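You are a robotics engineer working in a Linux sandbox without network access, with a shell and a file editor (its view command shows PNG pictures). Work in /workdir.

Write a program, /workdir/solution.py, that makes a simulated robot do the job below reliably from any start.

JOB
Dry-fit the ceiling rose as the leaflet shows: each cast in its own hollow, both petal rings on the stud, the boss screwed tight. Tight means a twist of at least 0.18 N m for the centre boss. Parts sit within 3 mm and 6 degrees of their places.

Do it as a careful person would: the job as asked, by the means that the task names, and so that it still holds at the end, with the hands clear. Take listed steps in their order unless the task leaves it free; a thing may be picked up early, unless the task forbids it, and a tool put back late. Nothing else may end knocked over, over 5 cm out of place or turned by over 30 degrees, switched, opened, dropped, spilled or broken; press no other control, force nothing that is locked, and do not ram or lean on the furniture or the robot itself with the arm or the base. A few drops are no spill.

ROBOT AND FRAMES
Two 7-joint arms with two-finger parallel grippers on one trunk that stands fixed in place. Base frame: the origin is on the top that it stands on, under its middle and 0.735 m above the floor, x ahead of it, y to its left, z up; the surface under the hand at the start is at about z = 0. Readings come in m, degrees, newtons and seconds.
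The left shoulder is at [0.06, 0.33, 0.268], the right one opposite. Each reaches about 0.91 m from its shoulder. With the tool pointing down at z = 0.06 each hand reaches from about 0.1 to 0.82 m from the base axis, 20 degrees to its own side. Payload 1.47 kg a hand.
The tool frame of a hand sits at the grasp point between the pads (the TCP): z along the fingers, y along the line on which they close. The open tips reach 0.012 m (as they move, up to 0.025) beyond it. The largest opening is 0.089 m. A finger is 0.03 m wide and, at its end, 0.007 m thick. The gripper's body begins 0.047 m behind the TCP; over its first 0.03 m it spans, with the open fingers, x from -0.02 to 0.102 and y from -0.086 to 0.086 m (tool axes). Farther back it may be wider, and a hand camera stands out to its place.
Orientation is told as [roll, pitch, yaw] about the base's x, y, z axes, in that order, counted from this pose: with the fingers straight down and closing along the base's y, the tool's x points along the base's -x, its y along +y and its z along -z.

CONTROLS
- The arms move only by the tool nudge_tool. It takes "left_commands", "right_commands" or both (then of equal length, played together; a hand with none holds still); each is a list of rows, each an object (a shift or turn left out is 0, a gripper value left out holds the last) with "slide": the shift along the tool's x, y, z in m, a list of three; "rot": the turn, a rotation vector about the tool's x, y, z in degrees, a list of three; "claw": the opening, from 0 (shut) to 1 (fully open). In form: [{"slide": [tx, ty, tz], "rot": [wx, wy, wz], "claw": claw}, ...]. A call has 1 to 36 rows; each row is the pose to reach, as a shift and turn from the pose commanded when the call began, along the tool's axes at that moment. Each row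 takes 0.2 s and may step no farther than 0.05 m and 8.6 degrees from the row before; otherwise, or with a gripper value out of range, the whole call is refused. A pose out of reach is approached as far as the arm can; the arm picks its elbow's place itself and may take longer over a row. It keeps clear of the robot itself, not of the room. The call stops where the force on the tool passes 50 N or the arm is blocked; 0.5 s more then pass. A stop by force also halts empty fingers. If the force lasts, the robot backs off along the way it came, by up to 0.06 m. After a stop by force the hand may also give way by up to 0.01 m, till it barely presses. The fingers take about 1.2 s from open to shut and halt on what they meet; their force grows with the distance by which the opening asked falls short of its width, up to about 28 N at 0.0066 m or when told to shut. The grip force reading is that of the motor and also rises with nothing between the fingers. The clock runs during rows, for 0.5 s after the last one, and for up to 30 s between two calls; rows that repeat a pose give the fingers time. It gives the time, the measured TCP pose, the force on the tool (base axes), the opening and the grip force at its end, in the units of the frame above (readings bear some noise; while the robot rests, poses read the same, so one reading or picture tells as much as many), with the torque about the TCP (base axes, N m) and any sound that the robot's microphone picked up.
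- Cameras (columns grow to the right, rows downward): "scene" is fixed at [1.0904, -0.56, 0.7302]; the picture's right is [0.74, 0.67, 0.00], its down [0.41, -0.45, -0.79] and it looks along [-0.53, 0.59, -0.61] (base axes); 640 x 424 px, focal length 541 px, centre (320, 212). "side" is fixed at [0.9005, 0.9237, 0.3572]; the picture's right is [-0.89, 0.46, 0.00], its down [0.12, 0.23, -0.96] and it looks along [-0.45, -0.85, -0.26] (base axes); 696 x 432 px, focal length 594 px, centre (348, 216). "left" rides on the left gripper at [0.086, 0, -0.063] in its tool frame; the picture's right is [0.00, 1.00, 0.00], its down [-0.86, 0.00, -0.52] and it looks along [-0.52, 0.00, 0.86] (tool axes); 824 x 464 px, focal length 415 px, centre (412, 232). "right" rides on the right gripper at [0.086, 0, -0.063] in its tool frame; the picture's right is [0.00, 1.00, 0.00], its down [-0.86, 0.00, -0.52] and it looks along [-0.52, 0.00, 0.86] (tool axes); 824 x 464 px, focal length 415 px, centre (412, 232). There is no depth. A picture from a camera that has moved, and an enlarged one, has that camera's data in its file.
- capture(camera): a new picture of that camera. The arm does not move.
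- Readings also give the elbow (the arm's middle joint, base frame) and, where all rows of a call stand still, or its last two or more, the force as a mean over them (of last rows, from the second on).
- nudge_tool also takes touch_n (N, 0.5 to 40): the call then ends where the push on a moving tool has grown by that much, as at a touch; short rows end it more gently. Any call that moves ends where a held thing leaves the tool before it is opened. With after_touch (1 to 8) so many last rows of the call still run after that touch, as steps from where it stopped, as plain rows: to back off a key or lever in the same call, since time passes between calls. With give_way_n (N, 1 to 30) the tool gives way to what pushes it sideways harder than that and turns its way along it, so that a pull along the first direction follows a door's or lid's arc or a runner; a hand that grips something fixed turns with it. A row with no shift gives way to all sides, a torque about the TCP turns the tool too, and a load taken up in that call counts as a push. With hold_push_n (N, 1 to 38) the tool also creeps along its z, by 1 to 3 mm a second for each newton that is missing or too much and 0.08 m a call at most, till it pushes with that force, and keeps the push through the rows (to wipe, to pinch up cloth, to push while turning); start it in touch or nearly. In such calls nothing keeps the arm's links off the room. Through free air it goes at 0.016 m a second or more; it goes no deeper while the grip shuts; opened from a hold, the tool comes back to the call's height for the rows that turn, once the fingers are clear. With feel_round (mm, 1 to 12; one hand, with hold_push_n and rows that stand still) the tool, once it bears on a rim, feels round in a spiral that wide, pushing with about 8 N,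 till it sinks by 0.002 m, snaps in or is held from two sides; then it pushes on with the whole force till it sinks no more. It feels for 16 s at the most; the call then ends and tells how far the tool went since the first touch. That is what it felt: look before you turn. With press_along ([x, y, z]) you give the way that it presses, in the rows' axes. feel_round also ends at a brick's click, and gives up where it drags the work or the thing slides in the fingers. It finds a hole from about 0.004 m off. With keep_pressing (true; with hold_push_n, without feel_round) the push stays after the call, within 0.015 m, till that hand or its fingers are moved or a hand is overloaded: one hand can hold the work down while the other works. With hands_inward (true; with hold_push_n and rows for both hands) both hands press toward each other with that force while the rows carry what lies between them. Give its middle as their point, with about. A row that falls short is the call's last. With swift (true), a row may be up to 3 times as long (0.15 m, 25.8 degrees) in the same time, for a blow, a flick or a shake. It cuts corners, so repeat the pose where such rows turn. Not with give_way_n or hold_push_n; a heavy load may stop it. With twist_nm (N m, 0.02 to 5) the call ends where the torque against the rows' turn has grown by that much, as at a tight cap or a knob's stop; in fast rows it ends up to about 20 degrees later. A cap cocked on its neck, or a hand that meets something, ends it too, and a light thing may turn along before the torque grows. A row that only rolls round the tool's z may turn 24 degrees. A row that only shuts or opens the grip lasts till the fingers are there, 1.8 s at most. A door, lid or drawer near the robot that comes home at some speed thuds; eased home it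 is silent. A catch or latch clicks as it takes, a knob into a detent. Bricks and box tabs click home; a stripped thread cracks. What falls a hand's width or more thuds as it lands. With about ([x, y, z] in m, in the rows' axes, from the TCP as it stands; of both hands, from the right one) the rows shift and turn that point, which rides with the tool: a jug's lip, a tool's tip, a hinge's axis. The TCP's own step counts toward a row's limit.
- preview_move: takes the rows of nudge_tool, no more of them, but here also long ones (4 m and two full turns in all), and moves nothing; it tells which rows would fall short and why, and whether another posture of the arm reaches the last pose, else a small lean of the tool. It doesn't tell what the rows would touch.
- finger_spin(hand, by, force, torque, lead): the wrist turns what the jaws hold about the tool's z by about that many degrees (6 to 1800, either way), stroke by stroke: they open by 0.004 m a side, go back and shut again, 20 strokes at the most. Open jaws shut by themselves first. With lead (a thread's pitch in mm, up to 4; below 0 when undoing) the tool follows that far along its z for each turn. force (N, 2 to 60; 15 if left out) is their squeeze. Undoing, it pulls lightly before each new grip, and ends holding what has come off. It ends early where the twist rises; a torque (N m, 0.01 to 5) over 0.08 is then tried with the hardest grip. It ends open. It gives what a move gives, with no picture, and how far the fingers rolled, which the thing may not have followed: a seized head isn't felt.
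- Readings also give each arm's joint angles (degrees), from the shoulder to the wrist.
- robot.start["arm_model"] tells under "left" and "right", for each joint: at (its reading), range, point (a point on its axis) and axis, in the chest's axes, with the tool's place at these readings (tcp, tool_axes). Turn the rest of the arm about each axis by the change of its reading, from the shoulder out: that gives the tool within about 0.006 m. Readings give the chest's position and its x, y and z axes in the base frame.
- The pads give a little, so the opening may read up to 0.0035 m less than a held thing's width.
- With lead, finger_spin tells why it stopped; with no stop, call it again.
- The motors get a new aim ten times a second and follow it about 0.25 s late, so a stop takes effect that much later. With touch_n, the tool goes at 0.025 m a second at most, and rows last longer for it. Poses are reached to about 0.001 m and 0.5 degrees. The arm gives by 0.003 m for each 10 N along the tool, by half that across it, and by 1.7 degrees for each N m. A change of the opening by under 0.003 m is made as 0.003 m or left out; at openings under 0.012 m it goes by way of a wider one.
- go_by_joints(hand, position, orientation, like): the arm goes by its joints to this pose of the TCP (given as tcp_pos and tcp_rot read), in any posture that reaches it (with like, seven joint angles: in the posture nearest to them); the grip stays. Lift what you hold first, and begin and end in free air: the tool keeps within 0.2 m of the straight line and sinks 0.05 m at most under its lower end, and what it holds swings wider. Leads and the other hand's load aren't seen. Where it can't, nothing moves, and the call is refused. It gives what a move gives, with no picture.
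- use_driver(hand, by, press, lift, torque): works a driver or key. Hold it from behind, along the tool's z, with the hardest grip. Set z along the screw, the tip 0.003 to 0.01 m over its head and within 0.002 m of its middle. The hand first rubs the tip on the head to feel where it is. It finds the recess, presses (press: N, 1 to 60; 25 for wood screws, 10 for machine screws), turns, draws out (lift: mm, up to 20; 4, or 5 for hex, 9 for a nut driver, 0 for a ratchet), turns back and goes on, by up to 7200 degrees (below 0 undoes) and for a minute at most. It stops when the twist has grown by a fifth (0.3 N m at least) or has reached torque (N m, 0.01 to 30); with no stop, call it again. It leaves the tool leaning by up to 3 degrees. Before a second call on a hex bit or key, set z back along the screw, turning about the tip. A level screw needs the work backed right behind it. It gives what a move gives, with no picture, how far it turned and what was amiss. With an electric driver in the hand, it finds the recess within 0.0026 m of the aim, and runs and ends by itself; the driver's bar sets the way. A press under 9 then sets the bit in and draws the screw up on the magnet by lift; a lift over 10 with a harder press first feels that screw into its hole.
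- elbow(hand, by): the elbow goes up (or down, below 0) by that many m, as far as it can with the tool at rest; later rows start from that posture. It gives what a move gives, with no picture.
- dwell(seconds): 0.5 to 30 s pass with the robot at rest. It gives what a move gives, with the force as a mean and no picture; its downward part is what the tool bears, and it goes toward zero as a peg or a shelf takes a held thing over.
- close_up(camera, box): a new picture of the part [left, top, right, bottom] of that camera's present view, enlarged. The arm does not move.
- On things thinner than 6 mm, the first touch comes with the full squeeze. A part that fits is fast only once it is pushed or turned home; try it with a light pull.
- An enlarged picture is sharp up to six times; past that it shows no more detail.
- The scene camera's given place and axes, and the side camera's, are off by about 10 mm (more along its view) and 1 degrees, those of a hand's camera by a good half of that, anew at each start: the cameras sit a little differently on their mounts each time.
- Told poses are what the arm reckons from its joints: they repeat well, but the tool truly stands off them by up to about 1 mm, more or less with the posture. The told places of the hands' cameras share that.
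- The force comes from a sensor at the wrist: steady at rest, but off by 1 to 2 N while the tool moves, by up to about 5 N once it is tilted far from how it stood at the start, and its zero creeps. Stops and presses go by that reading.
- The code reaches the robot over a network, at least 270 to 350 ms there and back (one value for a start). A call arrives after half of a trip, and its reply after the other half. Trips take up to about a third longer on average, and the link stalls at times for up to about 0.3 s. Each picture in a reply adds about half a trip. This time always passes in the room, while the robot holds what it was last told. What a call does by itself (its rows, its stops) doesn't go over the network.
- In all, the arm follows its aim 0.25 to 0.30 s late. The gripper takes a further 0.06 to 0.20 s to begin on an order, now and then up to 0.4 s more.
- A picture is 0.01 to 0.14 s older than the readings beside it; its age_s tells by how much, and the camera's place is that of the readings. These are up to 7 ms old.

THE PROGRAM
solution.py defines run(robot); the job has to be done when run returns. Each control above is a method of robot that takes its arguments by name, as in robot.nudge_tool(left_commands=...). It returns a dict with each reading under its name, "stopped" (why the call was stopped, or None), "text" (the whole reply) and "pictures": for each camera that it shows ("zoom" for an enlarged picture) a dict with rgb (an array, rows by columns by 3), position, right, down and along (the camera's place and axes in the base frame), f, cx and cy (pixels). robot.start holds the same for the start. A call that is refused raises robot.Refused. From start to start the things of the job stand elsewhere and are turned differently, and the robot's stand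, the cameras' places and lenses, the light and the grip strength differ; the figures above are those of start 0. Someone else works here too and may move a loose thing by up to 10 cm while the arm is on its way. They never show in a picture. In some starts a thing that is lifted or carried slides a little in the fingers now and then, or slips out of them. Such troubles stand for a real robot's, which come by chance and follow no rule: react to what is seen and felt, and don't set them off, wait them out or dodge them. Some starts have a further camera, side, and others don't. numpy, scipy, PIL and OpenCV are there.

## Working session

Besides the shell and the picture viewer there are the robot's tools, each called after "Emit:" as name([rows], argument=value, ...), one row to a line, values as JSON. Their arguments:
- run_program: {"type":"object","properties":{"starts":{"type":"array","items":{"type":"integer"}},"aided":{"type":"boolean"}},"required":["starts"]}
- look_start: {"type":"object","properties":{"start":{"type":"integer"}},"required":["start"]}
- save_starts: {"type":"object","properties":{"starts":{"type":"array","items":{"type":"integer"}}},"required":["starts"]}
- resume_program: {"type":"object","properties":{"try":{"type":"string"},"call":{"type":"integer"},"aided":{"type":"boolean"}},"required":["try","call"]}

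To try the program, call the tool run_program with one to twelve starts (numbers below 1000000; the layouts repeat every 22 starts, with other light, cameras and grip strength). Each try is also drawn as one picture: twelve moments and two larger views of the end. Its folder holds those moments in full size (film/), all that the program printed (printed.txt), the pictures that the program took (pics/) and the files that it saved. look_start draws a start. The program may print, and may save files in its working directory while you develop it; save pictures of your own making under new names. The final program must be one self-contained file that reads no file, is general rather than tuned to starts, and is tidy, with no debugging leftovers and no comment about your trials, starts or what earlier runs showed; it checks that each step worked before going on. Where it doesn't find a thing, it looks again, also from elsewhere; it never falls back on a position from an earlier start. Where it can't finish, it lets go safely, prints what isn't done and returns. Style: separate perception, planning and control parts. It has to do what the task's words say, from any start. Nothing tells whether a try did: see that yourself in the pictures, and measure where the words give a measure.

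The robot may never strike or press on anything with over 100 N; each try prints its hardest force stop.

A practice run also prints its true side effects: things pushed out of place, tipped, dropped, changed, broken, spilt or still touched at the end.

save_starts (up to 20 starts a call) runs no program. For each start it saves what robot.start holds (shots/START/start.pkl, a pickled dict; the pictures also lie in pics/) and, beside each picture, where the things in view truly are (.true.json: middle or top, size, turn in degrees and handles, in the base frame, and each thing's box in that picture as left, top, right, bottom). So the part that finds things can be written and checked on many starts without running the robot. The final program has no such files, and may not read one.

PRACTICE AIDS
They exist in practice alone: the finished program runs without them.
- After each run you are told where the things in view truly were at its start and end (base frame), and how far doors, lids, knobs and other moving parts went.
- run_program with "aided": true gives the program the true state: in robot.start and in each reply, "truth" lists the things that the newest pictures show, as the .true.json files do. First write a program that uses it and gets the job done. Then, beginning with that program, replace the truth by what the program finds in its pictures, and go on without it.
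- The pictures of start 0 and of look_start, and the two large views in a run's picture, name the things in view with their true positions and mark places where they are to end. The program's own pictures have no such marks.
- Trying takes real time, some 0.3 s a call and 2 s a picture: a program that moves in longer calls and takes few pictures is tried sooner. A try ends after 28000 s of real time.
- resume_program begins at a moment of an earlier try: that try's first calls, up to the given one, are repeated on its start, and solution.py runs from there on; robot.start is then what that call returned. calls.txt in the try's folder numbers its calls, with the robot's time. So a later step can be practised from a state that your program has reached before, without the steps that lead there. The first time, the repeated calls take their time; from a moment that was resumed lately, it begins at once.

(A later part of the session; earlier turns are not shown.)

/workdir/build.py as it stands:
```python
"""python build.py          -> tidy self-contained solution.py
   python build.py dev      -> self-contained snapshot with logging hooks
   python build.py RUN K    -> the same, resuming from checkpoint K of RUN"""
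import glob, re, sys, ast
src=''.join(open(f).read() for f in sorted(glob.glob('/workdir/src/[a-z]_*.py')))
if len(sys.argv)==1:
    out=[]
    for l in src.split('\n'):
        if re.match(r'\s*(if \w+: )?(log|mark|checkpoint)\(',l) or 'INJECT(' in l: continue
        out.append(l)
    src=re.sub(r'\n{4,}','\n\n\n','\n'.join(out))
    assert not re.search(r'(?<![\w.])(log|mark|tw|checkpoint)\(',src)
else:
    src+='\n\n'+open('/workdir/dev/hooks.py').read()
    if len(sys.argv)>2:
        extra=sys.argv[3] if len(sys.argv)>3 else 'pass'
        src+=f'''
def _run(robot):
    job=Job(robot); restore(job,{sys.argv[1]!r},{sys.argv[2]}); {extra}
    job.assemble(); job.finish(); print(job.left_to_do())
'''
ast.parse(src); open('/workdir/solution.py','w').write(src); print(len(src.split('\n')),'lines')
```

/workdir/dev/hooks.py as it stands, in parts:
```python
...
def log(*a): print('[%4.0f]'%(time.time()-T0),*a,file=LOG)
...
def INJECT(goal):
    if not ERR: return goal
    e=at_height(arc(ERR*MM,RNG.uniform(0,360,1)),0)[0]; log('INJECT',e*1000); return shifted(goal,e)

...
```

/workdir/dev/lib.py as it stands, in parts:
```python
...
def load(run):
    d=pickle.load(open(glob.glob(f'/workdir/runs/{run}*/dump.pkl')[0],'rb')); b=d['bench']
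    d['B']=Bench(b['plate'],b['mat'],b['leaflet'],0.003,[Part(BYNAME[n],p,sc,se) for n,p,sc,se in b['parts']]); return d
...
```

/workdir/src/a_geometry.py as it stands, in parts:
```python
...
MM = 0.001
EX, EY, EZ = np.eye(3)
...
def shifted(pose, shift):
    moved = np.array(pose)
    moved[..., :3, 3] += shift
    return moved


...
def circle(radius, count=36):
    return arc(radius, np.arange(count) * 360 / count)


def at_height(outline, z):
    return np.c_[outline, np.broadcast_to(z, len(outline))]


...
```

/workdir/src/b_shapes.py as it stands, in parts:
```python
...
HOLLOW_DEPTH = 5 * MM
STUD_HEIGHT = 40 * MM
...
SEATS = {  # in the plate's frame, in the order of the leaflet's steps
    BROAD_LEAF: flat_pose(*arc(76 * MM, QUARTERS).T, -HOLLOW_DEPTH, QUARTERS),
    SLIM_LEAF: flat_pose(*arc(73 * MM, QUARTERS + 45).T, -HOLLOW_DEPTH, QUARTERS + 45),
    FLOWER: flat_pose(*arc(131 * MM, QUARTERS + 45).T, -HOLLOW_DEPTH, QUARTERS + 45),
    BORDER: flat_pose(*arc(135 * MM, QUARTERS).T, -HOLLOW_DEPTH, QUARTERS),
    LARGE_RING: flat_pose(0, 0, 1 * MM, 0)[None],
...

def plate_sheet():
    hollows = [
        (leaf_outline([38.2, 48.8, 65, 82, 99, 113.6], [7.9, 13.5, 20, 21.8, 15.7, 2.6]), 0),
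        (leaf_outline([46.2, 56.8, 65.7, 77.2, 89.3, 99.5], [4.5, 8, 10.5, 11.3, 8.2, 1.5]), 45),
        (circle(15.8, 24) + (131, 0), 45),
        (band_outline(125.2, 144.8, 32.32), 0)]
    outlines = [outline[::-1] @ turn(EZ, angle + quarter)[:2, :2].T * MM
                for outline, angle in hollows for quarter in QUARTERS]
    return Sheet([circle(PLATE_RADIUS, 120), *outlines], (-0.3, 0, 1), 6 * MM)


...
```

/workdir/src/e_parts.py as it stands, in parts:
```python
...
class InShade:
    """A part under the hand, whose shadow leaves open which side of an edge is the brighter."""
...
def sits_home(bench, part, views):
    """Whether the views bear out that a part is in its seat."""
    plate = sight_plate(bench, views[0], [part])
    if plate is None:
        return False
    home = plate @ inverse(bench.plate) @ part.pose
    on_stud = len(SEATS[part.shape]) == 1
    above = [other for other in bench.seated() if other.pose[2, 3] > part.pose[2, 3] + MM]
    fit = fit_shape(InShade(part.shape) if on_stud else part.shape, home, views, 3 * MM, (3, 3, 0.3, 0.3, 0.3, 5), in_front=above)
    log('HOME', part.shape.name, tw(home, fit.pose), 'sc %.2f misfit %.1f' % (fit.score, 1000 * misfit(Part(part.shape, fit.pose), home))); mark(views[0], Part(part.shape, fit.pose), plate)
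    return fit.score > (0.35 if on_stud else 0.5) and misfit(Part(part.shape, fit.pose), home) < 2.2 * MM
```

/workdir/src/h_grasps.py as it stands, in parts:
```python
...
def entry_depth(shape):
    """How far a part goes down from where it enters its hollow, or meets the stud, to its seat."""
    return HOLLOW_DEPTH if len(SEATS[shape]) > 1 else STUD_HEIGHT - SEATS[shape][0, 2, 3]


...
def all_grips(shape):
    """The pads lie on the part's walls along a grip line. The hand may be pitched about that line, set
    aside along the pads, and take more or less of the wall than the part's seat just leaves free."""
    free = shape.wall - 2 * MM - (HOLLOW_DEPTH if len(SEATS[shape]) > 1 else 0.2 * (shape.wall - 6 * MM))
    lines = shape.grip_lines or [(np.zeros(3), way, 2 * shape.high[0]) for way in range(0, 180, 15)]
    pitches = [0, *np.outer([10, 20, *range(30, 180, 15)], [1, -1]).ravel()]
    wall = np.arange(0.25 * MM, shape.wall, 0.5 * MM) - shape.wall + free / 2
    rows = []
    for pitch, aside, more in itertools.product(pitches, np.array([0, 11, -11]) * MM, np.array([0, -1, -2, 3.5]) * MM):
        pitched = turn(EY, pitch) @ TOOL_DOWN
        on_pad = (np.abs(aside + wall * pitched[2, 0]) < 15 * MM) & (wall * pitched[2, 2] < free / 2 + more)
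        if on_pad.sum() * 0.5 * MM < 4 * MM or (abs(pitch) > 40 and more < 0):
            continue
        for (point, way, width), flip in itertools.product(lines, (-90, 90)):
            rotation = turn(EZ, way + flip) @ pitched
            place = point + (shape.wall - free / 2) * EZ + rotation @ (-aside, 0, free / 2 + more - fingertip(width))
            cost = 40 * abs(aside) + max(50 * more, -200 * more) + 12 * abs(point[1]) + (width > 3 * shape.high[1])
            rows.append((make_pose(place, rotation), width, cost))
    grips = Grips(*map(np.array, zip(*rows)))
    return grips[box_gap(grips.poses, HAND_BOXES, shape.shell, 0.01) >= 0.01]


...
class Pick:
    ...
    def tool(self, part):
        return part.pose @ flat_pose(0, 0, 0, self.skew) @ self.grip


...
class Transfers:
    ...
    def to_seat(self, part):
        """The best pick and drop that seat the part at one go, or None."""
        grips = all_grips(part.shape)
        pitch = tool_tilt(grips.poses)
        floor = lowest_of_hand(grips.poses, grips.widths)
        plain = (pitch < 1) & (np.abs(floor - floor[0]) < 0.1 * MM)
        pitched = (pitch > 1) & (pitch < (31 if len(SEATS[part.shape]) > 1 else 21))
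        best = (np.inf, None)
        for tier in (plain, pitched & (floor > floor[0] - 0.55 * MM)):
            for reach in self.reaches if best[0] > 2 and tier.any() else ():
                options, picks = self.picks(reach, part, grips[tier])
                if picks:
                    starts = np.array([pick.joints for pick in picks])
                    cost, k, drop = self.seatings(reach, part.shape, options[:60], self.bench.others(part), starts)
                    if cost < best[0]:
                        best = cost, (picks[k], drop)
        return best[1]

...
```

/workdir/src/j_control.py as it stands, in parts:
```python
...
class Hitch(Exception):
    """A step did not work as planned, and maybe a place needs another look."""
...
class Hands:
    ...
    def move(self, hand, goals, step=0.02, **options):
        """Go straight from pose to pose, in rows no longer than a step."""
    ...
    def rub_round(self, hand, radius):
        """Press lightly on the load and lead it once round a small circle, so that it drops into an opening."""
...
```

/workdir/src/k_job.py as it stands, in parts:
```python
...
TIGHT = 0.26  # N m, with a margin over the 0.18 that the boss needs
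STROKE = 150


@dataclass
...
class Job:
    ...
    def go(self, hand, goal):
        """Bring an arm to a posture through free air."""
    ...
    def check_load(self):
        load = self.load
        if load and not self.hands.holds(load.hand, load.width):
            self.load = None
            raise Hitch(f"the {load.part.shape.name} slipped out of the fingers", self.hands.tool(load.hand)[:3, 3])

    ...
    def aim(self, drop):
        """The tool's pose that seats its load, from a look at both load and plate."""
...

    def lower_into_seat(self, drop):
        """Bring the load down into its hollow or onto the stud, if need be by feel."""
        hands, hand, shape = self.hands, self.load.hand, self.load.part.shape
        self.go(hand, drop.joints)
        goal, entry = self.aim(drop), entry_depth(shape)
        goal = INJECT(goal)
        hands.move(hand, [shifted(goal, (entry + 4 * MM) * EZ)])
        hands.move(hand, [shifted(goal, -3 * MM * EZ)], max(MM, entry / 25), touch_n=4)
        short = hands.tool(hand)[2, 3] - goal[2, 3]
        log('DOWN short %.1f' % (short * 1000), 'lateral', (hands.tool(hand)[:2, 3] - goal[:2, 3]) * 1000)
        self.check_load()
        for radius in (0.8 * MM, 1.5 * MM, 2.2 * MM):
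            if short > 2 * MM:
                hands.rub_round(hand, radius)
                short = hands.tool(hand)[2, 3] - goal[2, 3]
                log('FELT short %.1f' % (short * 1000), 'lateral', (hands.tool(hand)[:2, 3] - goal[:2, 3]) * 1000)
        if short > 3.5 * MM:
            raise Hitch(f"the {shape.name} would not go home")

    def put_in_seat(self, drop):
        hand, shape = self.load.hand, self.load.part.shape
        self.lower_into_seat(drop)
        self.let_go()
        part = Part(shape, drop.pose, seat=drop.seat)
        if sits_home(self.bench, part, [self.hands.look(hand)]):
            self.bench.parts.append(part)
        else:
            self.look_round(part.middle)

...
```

```bash
cd /workdir && nproc && free -g | head -2 && sed -n '/^def _run(robot)/,$p' solution.py && ls runs | tail -20 && ./lg 025 | head -80
```

```text
2
               total        used        free      shared  buff/cache   available
Mem:               3           0           3           0           0           3
def _run(robot):
    job=Job(robot); restore(job,'023_start8',332); NC[0]=341
    H=job.hands; h='left'; B=job.bench; B.parts=B.seated()
    job.load=Load(h,Part(BOSS,make_pose((0.0001,0,0.0297),TOOL_DOWN)),0.0274)
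    c=np.array([0.4894,-0.0092,0.0888]); R0=H.tool(h)[:3,:3]
    for yaw in (0,90,160,-90,0):
        R=turn(EZ,yaw)@R0
        H.move(h,[make_pose(np.r_[0.4916,-0.0102,0.123],R)])
        drop=Drop(B.seat_pose(BOSS,0),0,None); drop.pose=make_pose(drop.pose[:3,3],(H.tool(h)@job.load.part.pose)[:3,:3]); drop.pose=levelled(drop.pose,drop.pose[2,3])
        goal=job.aim(drop); g0=goal[:3,3]
        for off in [(0,0)]+list(circle(1.8,6))+list(circle(3.3,10)):
            g=shifted(goal,np.r_[off,0]*MM)
            H.move(h,[shifted(g,9.5*MM*EZ)]); H.move(h,[shifted(g,2*MM*EZ)],MM,touch_n=7)
            z=(H.tool(h)[2,3]-g0[2])*1000; log('HOP',np.round(off,1),np.round((H.tool(h)[:3,3]-g0)*1000,1))
            if z<4: break
            H.move(h,[shifted(g,9.5*MM*EZ)])
        p=H.aim(h); P=[]
        for d in (EX,-EX,EY,-EY):
            H.move(h,[shifted(p,2.5*MM*d)],.4*MM,touch_n=2.5); P.append(H.tool(h)[:3,3]); H.move(h,[p])
        P=(np.array(P)-g0)*1000; cen=np.array([P[:2,0].mean(),P[2:,1].mean(),0])
        log('BORE yaw %.0f'%yaw_of(goal),'goal',g0,'x',P[:2,0],'y',P[2:,1],'centre',cen,'in tool',cen@goal[:3,:3])
        H.move(h,[shifted(goal,cen*MM+3*MM*EZ),shifted(goal,cen*MM+20*MM*EZ)])
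012_start18
012_start19
012_start20
012_start21
013_start14
014_start14
015_start14
016_start14
017_start14
018_start14
019_start14
020_start14
021_start14
022_start14
023_start0
023_start2
023_start7
023_start8
024_start8
025_start8
[   2] plate fit 0.60 83
[   2] HOVER plate [ 0.1 -0.2  0.2 -0.1  0.1  0. ] held [ 0.6 -0.3  0.  -0.1 -0.2 -0.1] 0.76
[   5] HOP [0 0] [-0.4  0.2  5.8]
[   9] HOP [1.8 0. ] [2.2 0.5 6.7]
[  14] HOP [0.9 1.6] [1.3 2.  6.8]
[  19] HOP [-0.9  1.6] [-0.3  2.3  6.7]
[  22] HOP [-1.8  0. ] [-1.3  0.7  2.1]
[  39] BORE yaw -46 goal [ 0.491  -0.0099  0.0889] x [-0.7395 -2.5395] y [1.1696 0.1696] centre [-1.6395  0.6696  0.    ] in tool [-1.6266  0.7004 -0.0028]
[  44] plate fit 0.62 87
[  44] HOVER plate [ 0.2  0.1  0.2 -0.   0.1 -0.2] held [ 2.   0.3  0.1 -0.1 -0.2 -0.2] 0.73
[  47] HOP [0 0] [-0.4 -0.   2. ]
[  64] BORE yaw 44 goal [ 0.4902 -0.0116  0.089 ] x [-0.3298 -1.4298] y [ 0.0529 -0.6471] centre [-0.8798 -0.2971  0.    ] in tool [-0.8364 -0.4034 -0.0013]
[  69] plate fit 0.58 84
[  69] HOVER plate [ 0.1  0.2  0.3 -0.   0.   0. ] held [ 1.3  1.3  0.  -0.4 -0.  -0.6] 0.68
[  72] HOP [0 0] [-0.4 -0.2  1.4]
[  92] BORE yaw 114 goal [ 0.4916 -0.0118  0.089 ] x [ 0.4706 -0.8294] y [ 0.4158 -0.7842] centre [-0.1794 -0.1842  0.    ] in tool [-0.0943 -0.2392  0.0017]
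[  98] plate fit 0.56 85
[  98] HOVER plate [-0.7 -0.2 -0.3 -0.  -0.1  0.2] held [ 0.2  1.  -0.  -0.2  0.  -0.8] 0.75
[ 100] HOP [0 0] [0.7 3.6 6.1]
[ 105] HOP [1.8 0. ] [2.4 0.  6.3]
[ 109] HOP [0.9 1.6] [0.5 0.8 1.3]
[ 124] BORE yaw 179 goal [ 0.4915 -0.011   0.0883] x [ 0.6897 -0.0103] y [1.139 0.339] centre [0.3397 0.739  0.    ] in tool [-0.3272  0.7445 -0.0024]
[ 127] plate fit 0.54 70
[ 127] HOVER plate [ 0.4  0.  -1.1  0.1 -0.   0. ] held [-0.7  1.1 -0.  -0.1 -0.1 -0.4] 0.74
[ 130] HOP [0 0] [0.6 0.7 4.7]
[ 136] HOP [1.8 0. ] [ 1.3 -1.3  6.7]
[ 142] HOP [0.9 1.6] [0.  0.7 3.4]
[ 159] BORE yaw 180 goal [ 0.4911 -0.0113  0.0876] x [1.3102 0.5102] y [1.6474 0.2474] centre [0.9102 0.9474 0.    ] in tool [-0.908   0.9495 -0.0002]
```

```bash
cd /workdir && for s in 0 7; do echo == $s; ./lg 023_start$s 'plate fit\|CHECK\|SEEN\|BETWEEN' | tail -75; done
```

```text
== 0
[ 318] HOVER plate [-2.2 -1.2 -0.6  0.  -0.1 -0.1] held [ 0.9  0.8  0.  -0.2  0.3 -0. ] 0.77
[ 322] DOWN short 1.0 lateral [ 0.3984 -0.3133]
[ 324] HOME flower [-0.2  0.4  0.1  0.1  0.1  0.1] sc 0.75 misfit 0.4
[ 325] PLAN flower [ 0.688  -0.1784  0.0159] tilt 31 sc 0.69 right tilts 4 30 seat 0 open 0.046
[ 328] PLAN flower [ 0.69   -0.1784  0.0181] tilt 31 sc 0.91 right tilts 3 30 seat 0 open 0.046
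[ 330]       TRUE in tool flower cast [-14.4  -1.4  26.5] yaw 163.4 tilt 34
[ 335]       TRUE in tool flower cast [-13.2   0.1  27.2] yaw 165.3 tilt 2
[ 335] HOVER plate [ 1.6  1.7 -0.3  0.   0.   0.2] held [ 1.9  0.2  0.   0.3 -0.1  2.8] 0.60
[ 339] DOWN short 5.6 lateral [0.7437 0.0559]
[ 343] FELT short 5.5 lateral [ 0.5437 -0.0441]
[ 348] FELT short 5.4 lateral [0.4437 0.0559]
[ 353] FELT short 5.4 lateral [ 0.3437 -0.0441]
[ 353] HITCH the flower would not go home
[ 367] PLAN flower [0.5494 0.235  0.0185] tilt 0 sc 0.67 left tilts 0 0 seat 0 open 0.046
[ 372] PLAN flower [0.5493 0.2353 0.0185] tilt 0 sc 0.79 left tilts 0 0 seat 0 open 0.046
[ 375]       TRUE in tool flower cast [-0.3  0.3 21.8] yaw -74.5 tilt 0
[ 380]       TRUE in tool flower cast [-0.6 -0.  22.7] yaw -74.8 tilt 0
[ 380] HOVER plate [-0.6 -1.2 -0.2  0.1 -0.   0.4] held [ 0.3 -0.4  0.  -0.   0.1 -0.7] 0.69
[ 383] DOWN short 0.0 lateral [-0.5784  0.1841]
[ 385] HOME flower [-0.3  0.7  0.2  0.1 -0.1  0. ] sc 0.86 misfit 0.7
[ 386] PLAN beaded border [ 0.5468 -0.2363  0.019 ] tilt 0 sc 0.74 right tilts 0 0 seat 3 open 0.035
[ 390] PLAN beaded border [ 0.5468 -0.2354  0.019 ] tilt 0 sc 0.83 right tilts 0 0 seat 3 open 0.035
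[ 393]       TRUE in tool beaded border cast [-33.7  13.7  22.8] yaw 106.4 tilt 0
[ 398]       TRUE in tool beaded border cast [-34.5  13.6  22.8] yaw 106.1 tilt 0
[ 399] HOVER plate [ 0.7  0.  -0.3  0.   0.  -0.4] held [ 1.  -0.6 -0.  -0.1 -0.4  0.4] 0.86
[ 401] DOWN short 5.7 lateral [0.6802 0.5427]
[ 406] FELT short 0.3 lateral [0.0802 0.7427]
[ 409] HOME beaded border [ 0.1  0.2  0.3 -0.1 -0.1 -0.1] sc 0.89 misfit 0.4
[ 409] PLAN beaded border [ 0.4887 -0.3305  0.019 ] tilt 0 sc 0.73 right tilts 0 0 seat 2 open 0.035
[ 412] PLAN beaded border [ 0.4891 -0.3299  0.019 ] tilt 0 sc 0.85 right tilts 0 0 seat 2 open 0.035
[ 414]       TRUE in tool beaded border cast [-34.5  14.   22.2] yaw 106.8 tilt 0
[ 420]       TRUE in tool beaded border cast [-34.3  14.4  22.9] yaw 106.3 tilt 0
[ 420] HOVER plate [-1.3 -1.2 -0.4 -0.1 -0.1  0. ] held [-0.1  0.5  0.  -0.2 -0.3 -0. ] 0.84
[ 425] DOWN short 0.5 lateral [0.49   0.4285]
[ 428] HOME beaded border [-0.1  0.1  0.2 -0.   0.1 -0.1] sc 0.89 misfit 0.4
[ 428] PLAN beaded border [ 0.3861 -0.167   0.019 ] tilt 0 sc 0.71 left tilts 0 0 seat 0 open 0.035
[ 433] PLAN beaded border [ 0.3863 -0.1674  0.019 ] tilt 0 sc 0.83 left tilts 0 0 seat 0 open 0.035
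[ 435]       TRUE in tool beaded border cast [ 33.  -15.   22.2] yaw -73.6 tilt 0
[ 442]       TRUE in tool beaded border cast [ 33.9 -13.6  21.1] yaw -74.5 tilt 0
[ 442] HOVER plate [ 0.8  0.9 -0.6  0.   0.1  0.4] held [-0.8  1.2 -0.   0.2  0.2  0.7] 0.82
[ 446] DOWN short 0.9 lateral [ 0.4963 -0.0645]
[ 448] HOME beaded border [ 0.6  0.5  0.2  0.   0.1 -0. ] sc 0.94 misfit 0.8
[ 448] PLAN beaded border [ 0.615  -0.2355  0.019 ] tilt 0 sc 0.67 right tilts 0 0 seat 1 open 0.035
[ 453] PLAN beaded border [ 0.6147 -0.2346  0.019 ] tilt 0 sc 0.84 right tilts 0 0 seat 1 open 0.035
[ 456]       TRUE in tool beaded border cast [-34.   14.   22.5] yaw 106.6 tilt 0
[ 464]       TRUE in tool beaded border cast [-33.9  13.9  22.9] yaw 105.7 tilt 0
[ 464] HOVER plate [-1.2 -0.1 -0.4  0.  -0.1 -0.2] held [ 1.1  0.8 -0.  -0.  -0.6  0.1] 0.87
[ 468] DOWN short -0.3 lateral [ 0.1339 -0.1675]
[ 471] HOME beaded border [-0.8 -0.1  0.2  0.1  0.1  0.1] sc 0.92 misfit 0.9
[ 472] PLAN large petal ring [0.3846 0.2745 0.0155] tilt 0 sc 0.60 right tilts 0 0 seat 0 open 0.074
[ 476] PLAN large petal ring [0.3851 0.2736 0.0155] tilt 0 sc 0.76 right tilts 0 0 seat 0 open 0.074
[ 484] HOVER plate [ 0.2 -0.2 -0.3  0.   0.1 -0.2] held [ 1.3  0.9  0.1  0.3  0.4 -0.2] 0.77
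[ 491] DOWN short 0.6 lateral [0.357  0.1457]
[ 495] HOME large petal ring [-0.1  0.6  0.4  0.2  0.2 -0.7] sc 0.87 misfit 0.7
[ 495] PLAN small petal ring [0.3852 0.3597 0.0155] tilt 0 sc 0.58 left tilts 0 0 seat 0 open 0.056
[ 500] PLAN small petal ring [0.385  0.3596 0.0155] tilt 0 sc 0.83 left tilts 0 0 seat 0 open 0.056
[ 508] HOVER plate [ 0.6  0.4 -0.8  0.1 -0.   0.6] held [1.1 0.4 0.1 0.2 0.2 0.1] 0.80
[ 514] DOWN short 0.7 lateral [ 0.512  -0.4134]
[ 518] HOME small petal ring [ 0.  -0.7  0.   0.  -0.   0.1] sc 0.71 misfit 0.7
[ 518] PLAN boss [0.6739 0.4163 0.024 ] tilt 0 sc 0.77 left tilts 0 0 seat 0 open 0.043
[ 522] PLAN boss [0.6745 0.4161 0.024 ] tilt 0 sc 0.65 left tilts 0 0 seat 0 open 0.043
[ 529] HOVER plate [ 0.1 -0.1 -0.1 -0.  -0.1 -0.1] held [ 0.3 -0.3  0.  -0.1 -0.1  0.1] 0.71
[ 533] DOWN short -0.1 lateral [ 0.0788 -0.199 ]
[ 536] HOME boss [ 0.3 -0.1  0.   0.  -0.  -0.6] sc 0.66 misfit 0.3
[ 550] SPIN 150.0 None
[ 561] SPIN 150.0 None
[ 573] SPIN 150.0 None
[ 586] SPIN 150.0 None
[ 598] SPIN 150.0 None
[ 613] SPIN 150.0 None
[ 626] SPIN 150.0 None
[ 636] SPIN 150.0 None
[ 648] SPIN 150.0 None
[ 667] SPIN 105.0 the twist at the wrist rose to the torque asked for
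[ 669] HOME boss [-0.6  0.1  0.  -0.   0.   1. ] sc 0.60 misfit 0.6
== 7
[ 301] DOWN short 1.0 lateral [ 0.5083 -0.58  ]
[ 304] HOME flower [-0.8  0.4  0.1  0.1  0.1  0.3] sc 0.71 misfit 0.9
[ 304] PLAN beaded border [ 0.5465 -0.3353  0.019 ] tilt 0 sc 0.80 right tilts 0 0 seat 3 open 0.035
[ 308] PLAN beaded border [ 0.5467 -0.3342  0.019 ] tilt 0 sc 0.86 right tilts 0 0 seat 3 open 0.035
[ 310]       TRUE in tool beaded border cast [-35.2  14.8  22.3] yaw 105.8 tilt 0
[ 315]       TRUE in tool beaded border cast [-34.8  13.2  22.3] yaw 104.9 tilt 0
[ 315] HOVER plate [ 0.1  0.6 -0.1  0.1 -0.2  0.5] held [ 1.1 -1.2 -0.1  0.2 -0.2  0.3] 0.86
[ 319] DOWN short 0.3 lateral [0.1303 0.3161]
[ 322] HOME beaded border [-0.1  0.1  0.2 -0.1 -0.1  0.1] sc 0.87 misfit 0.4
[ 322] PLAN beaded border [ 0.4784 -0.3351  0.019 ] tilt 0 sc 0.74 right tilts 0 0 seat 2 open 0.035
[ 325] PLAN beaded border [ 0.4787 -0.3342  0.019 ] tilt 0 sc 0.89 right tilts 0 0 seat 2 open 0.035
[ 327]       TRUE in tool beaded border cast [-35.5  14.4  22.3] yaw 105.7 tilt 0
[ 332]       TRUE in tool beaded border cast [-33.8  13.5  22.4] yaw 105.5 tilt 0
[ 332] HOVER plate [ 0.7  1.  -0.1  0.  -0.  -0. ] held [ 1.  -1.5  0.  -0.1 -0.1  0.3] 0.85
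[ 336] DOWN short -0.0 lateral [0.0428 0.1921]
[ 339] HOME beaded border [ 0.3 -0.5  0.2 -0.   0.1 -0.3] sc 0.91 misfit 0.9
[ 339] PLAN beaded border [ 0.3627 -0.3957  0.019 ] tilt 0 sc 0.70 right tilts 0 0 seat 1 open 0.035
[ 341] PLAN beaded border [ 0.3629 -0.3958  0.019 ] tilt 0 sc 0.87 right tilts 0 0 seat 1 open 0.035
[ 344]       TRUE in tool beaded border cast [-33.7 -14.3  21.7] yaw -106.4 tilt 0
[ 351]       TRUE in tool beaded border cast [-27.6 -13.8  26.4] yaw -103.6 tilt 6
[ 351] HOVER plate [ 0.3 -0.3  0.6 -0.1 -0.2 -0.1] held [-0.1  0.   0.   0.2  0.7  0.8] 0.52
[ 355] DOWN short 5.5 lateral [-0.2449  0.1892]
[ 361] FELT short 5.5 lateral [ 0.0551 -0.0108]
[ 368] FELT short 5.5 lateral [-0.5449 -0.1108]
[ 374] FELT short 5.5 lateral [-0.4449  0.2892]
[ 374] HITCH the beaded border would not go home
[ 387] PLAN beaded border [0.5401 0.1705 0.019 ] tilt 0 sc 0.79 left tilts 0 0 seat 1 open 0.035
[ 392] PLAN beaded border [0.5413 0.1696 0.019 ] tilt 0 sc 0.88 left tilts 0 0 seat 1 open 0.035
[ 394]       TRUE in tool beaded border cast [-33.9  13.6  23. ] yaw 105.4 tilt 0
[ 399]       TRUE in tool beaded border cast [-35.1  13.6  22.8] yaw 105.5 tilt 0
[ 399] HOVER plate [-0.4 -1.  -0.2  0.  -0.  -0.4] held [-0.4  0.  -0.   0.  -0.2  0.2] 0.87
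[ 403] DOWN short -0.0 lateral [0.1529 0.0854]
[ 405] HOME beaded border [-0.4 -0.   0.2  0.1  0.1  0.4] sc 0.93 misfit 0.7
[ 405] PLAN beaded border [ 0.6143 -0.3347  0.019 ] tilt 0 sc 0.63 right tilts 0 0 seat 0 open 0.035
[ 409] PLAN beaded border [ 0.6144 -0.3341  0.019 ] tilt 0 sc 0.87 right tilts 0 0 seat 0 open 0.035
[ 411]       TRUE in tool beaded border cast [ 34.1 -15.   22.2] yaw -74.2 tilt 0
[ 417]       TRUE in tool beaded border cast [ 32.3 -12.9  22.8] yaw -75.0 tilt 0
[ 417] HOVER plate [-0.  -0.3  0.4  0.   0.   0.5] held [-0.4 -0.3  0.   0.3  0.2  0.6] 0.85
[ 421] DOWN short -0.4 lateral [0.4194 0.2036]
[ 424] HOME beaded border [ 0.2 -0.3  0.2  0.   0.  -0.2] sc 0.85 misfit 0.6
[ 425] PLAN large petal ring [0.3842 0.175  0.0155] tilt 0 sc 0.73 right tilts 0 0 seat 0 open 0.074
[ 429] PLAN large petal ring [0.3837 0.1758 0.0155] tilt 0 sc 0.82 right tilts 0 0 seat 0 open 0.074
[ 437] HOVER plate [ 0.3  0.9  0.5 -0.1 -0.  -0.2] held [-0.2 -1.1  0.  -0.2 -0.2 -0.3] 0.86
[ 445] DOWN short -0.6 lateral [-0.0722  0.5295]
[ 447] HOME large petal ring [ 0.9 -0.1  0.3 -0.2  0.2 -0.1] sc 0.88 misfit 0.9
[ 449] PLAN small petal ring [0.3975 0.2869 0.0155] tilt 0 sc 0.57 right tilts 0 0 seat 0 open 0.056
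[ 453] PLAN small petal ring [0.398  0.2853 0.0155] tilt 0 sc 0.78 right tilts 0 0 seat 0 open 0.056
[ 462] HOVER plate [ 0.3 -0.3 -0.3 -0.   0.1  0. ] held [-0.3 -0.7 -0.  -0.1 -0.   0. ] 0.80
[ 470] DOWN short -0.0 lateral [0.4441 0.7745]
[ 473] HOME small petal ring [ 0.5  0.1  0.  -0.  -0.   0. ] sc 0.78 misfit 0.5
[ 474] PLAN boss [0.4982 0.3757 0.024 ] tilt 0 sc 0.76 left tilts 0 0 seat 0 open 0.043
[ 478] PLAN boss [0.4983 0.3752 0.024 ] tilt 0 sc 0.71 left tilts 0 0 seat 0 open 0.043
[ 485] HOVER plate [-0.4 -0.7 -0.1  0.1  0.1 -0.3] held [-1.   0.7 -0.   0.1 -0.   0.1] 0.71
[ 487] DOWN short 7.0 lateral [-0.0547 -0.7966]
[ 493] FELT short 7.1 lateral [ 0.8453 -0.4966]
[ 500] FELT short 7.1 lateral [ 1.2453 -0.8966]
[ 506] FELT short 7.1 lateral [ 1.3453 -0.6966]
[ 506] HITCH the boss would not go home
[ 523] PLAN boss [0.4997 0.1359 0.024 ] tilt 0 sc 0.67 left tilts 0 0 seat 0 open 0.043
[ 526] PLAN boss [0.4995 0.1364 0.024 ] tilt 0 sc 0.76 left tilts 0 0 seat 0 open 0.043
[ 533] HOVER plate [0.3 0.  0.1 0.1 0.1 0. ] held [-0.4  0.4  0.  -0.  -0.2  0.3] 0.75
[ 536] DOWN short 6.3 lateral [0.2608 0.1722]
[ 542] FELT short -0.2 lateral [-0.7392  0.6722]
[ 546] HOME boss [-0.7  0.3  0.1 -0.  -0.   1.8] sc 0.66 misfit 0.8
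[ 562] SPIN 150.0 None
[ 573] SPIN 150.0 None
[ 587] SPIN 150.0 None
[ 600] SPIN 150.0 None
[ 614] SPIN 150.0 None
[ 628] SPIN 150.0 None
[ 641] SPIN 150.0 None
[ 655] SPIN 150.0 None
[ 671] SPIN 150.0 None
[ 689] SPIN 83.0 the twist at the wrist rose to the torque asked for
[ 690] HOME boss [-0.2  0.4  0.1 -0.  -0.  -0.1] sc 0.56 misfit 0.5
```

```bash
cd /workdir && python - <<'E'
import re
p='src/k_job.py'; s=open(p).read()
a=s.index('    def lower_into_seat'); b=s.index('    def put_in_seat')
s=s[:a]+'''    def lower_into_seat(self, drop):
        """Bring the load down into its hollow or onto the stud, if need be by feel."""
        hands, hand, shape = self.hands, self.load.hand, self.load.part.shape
        self.go(hand, drop.joints)
        goal, entry = self.aim(drop), entry_depth(shape)
        goal = INJECT(goal)

        def short():
            self.check_load()
            return hands.tool(hand)[2, 3] - goal[2, 3]

        for offset in STUD_SEARCH if on_stud(shape) else STUD_SEARCH[:1]:
            raised = shifted(hands.aim(hand), max(0, entry + 3 * MM - short()) * EZ)
            hands.move(hand, [raised, shifted(goal, offset + (entry + 3 * MM) * EZ)])
            hands.move(hand, [shifted(goal, offset - 3 * MM * EZ)], max(MM, entry / 25), touch_n=7 if on_stud(shape) else 4)
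            log('DOWN short %.1f' % (short() * 1000), 'lateral', (hands.tool(hand)[:3, 3] - goal[:3, 3]) @ goal[:3, :2] * 1000)
            if short() < entry - 2.5 * MM:
                break
        for radius in (0.8 * MM, 1.5 * MM, 2.2 * MM):
            if short() > 2 * MM:
                hands.rub_round(hand, radius)
                log('FELT short %.1f' % (short() * 1000), 'lateral', (hands.tool(hand)[:3, 3] - goal[:3, 3]) @ goal[:3, :2] * 1000)
        if short() > 3.5 * MM:
            raise Hitch(f"the {shape.name} would not go home")

'''+s[b:]
s=s.replace('''STROKE = 150
''','''STROKE = 150
STUD_SEARCH = at_height(np.vstack([(0, 0), circle(1.6 * MM, 6), circle(3.1 * MM, 11)]), 0)
''')
open(p,'w').write(s)
p='src/b_shapes.py'; s=open(p).read()
s=s.replace('''def plate_sheet():''','''def on_stud(shape):
    return len(SEATS[shape]) == 1


def plate_sheet():''')
open(p,'w').write(s)
p='src/e_parts.py'; s=open(p).read()
s=s.replace("    on_stud = len(SEATS[part.shape]) == 1\n","").replace("InShade(part.shape) if on_stud else","InShade(part.shape) if on_stud(part.shape) else").replace("(0.35 if on_stud else","(0.35 if on_stud(part.shape) else")
open(p,'w').write(s)
p='src/h_grasps.py'; s=open(p).read()
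s=s.replace("return HOLLOW_DEPTH if len(SEATS[shape]) > 1 else STUD_HEIGHT - SEATS[shape][0, 2, 3]","return STUD_HEIGHT - SEATS[shape][0, 2, 3] if on_stud(shape) else HOLLOW_DEPTH")
s=s.replace("(HOLLOW_DEPTH if len(SEATS[shape]) > 1 else 0.2 * (shape.wall - 6 * MM))","(0.2 * (shape.wall - 6 * MM) if on_stud(shape) else HOLLOW_DEPTH)")
s=s.replace("(31 if len(SEATS[part.shape]) > 1 else 21)","(21 if on_stud(part.shape) else 31)")
open(p,'w').write(s)
E
grep -n 'len(SEATS' src/*; python build.py dev
```

```text
src/b_shapes.py:218:    return len(SEATS[shape]) == 1
src/d_bench.py:54:        return [seat for seat in range(len(SEATS[shape])) if seat not in taken]
2168 lines
```

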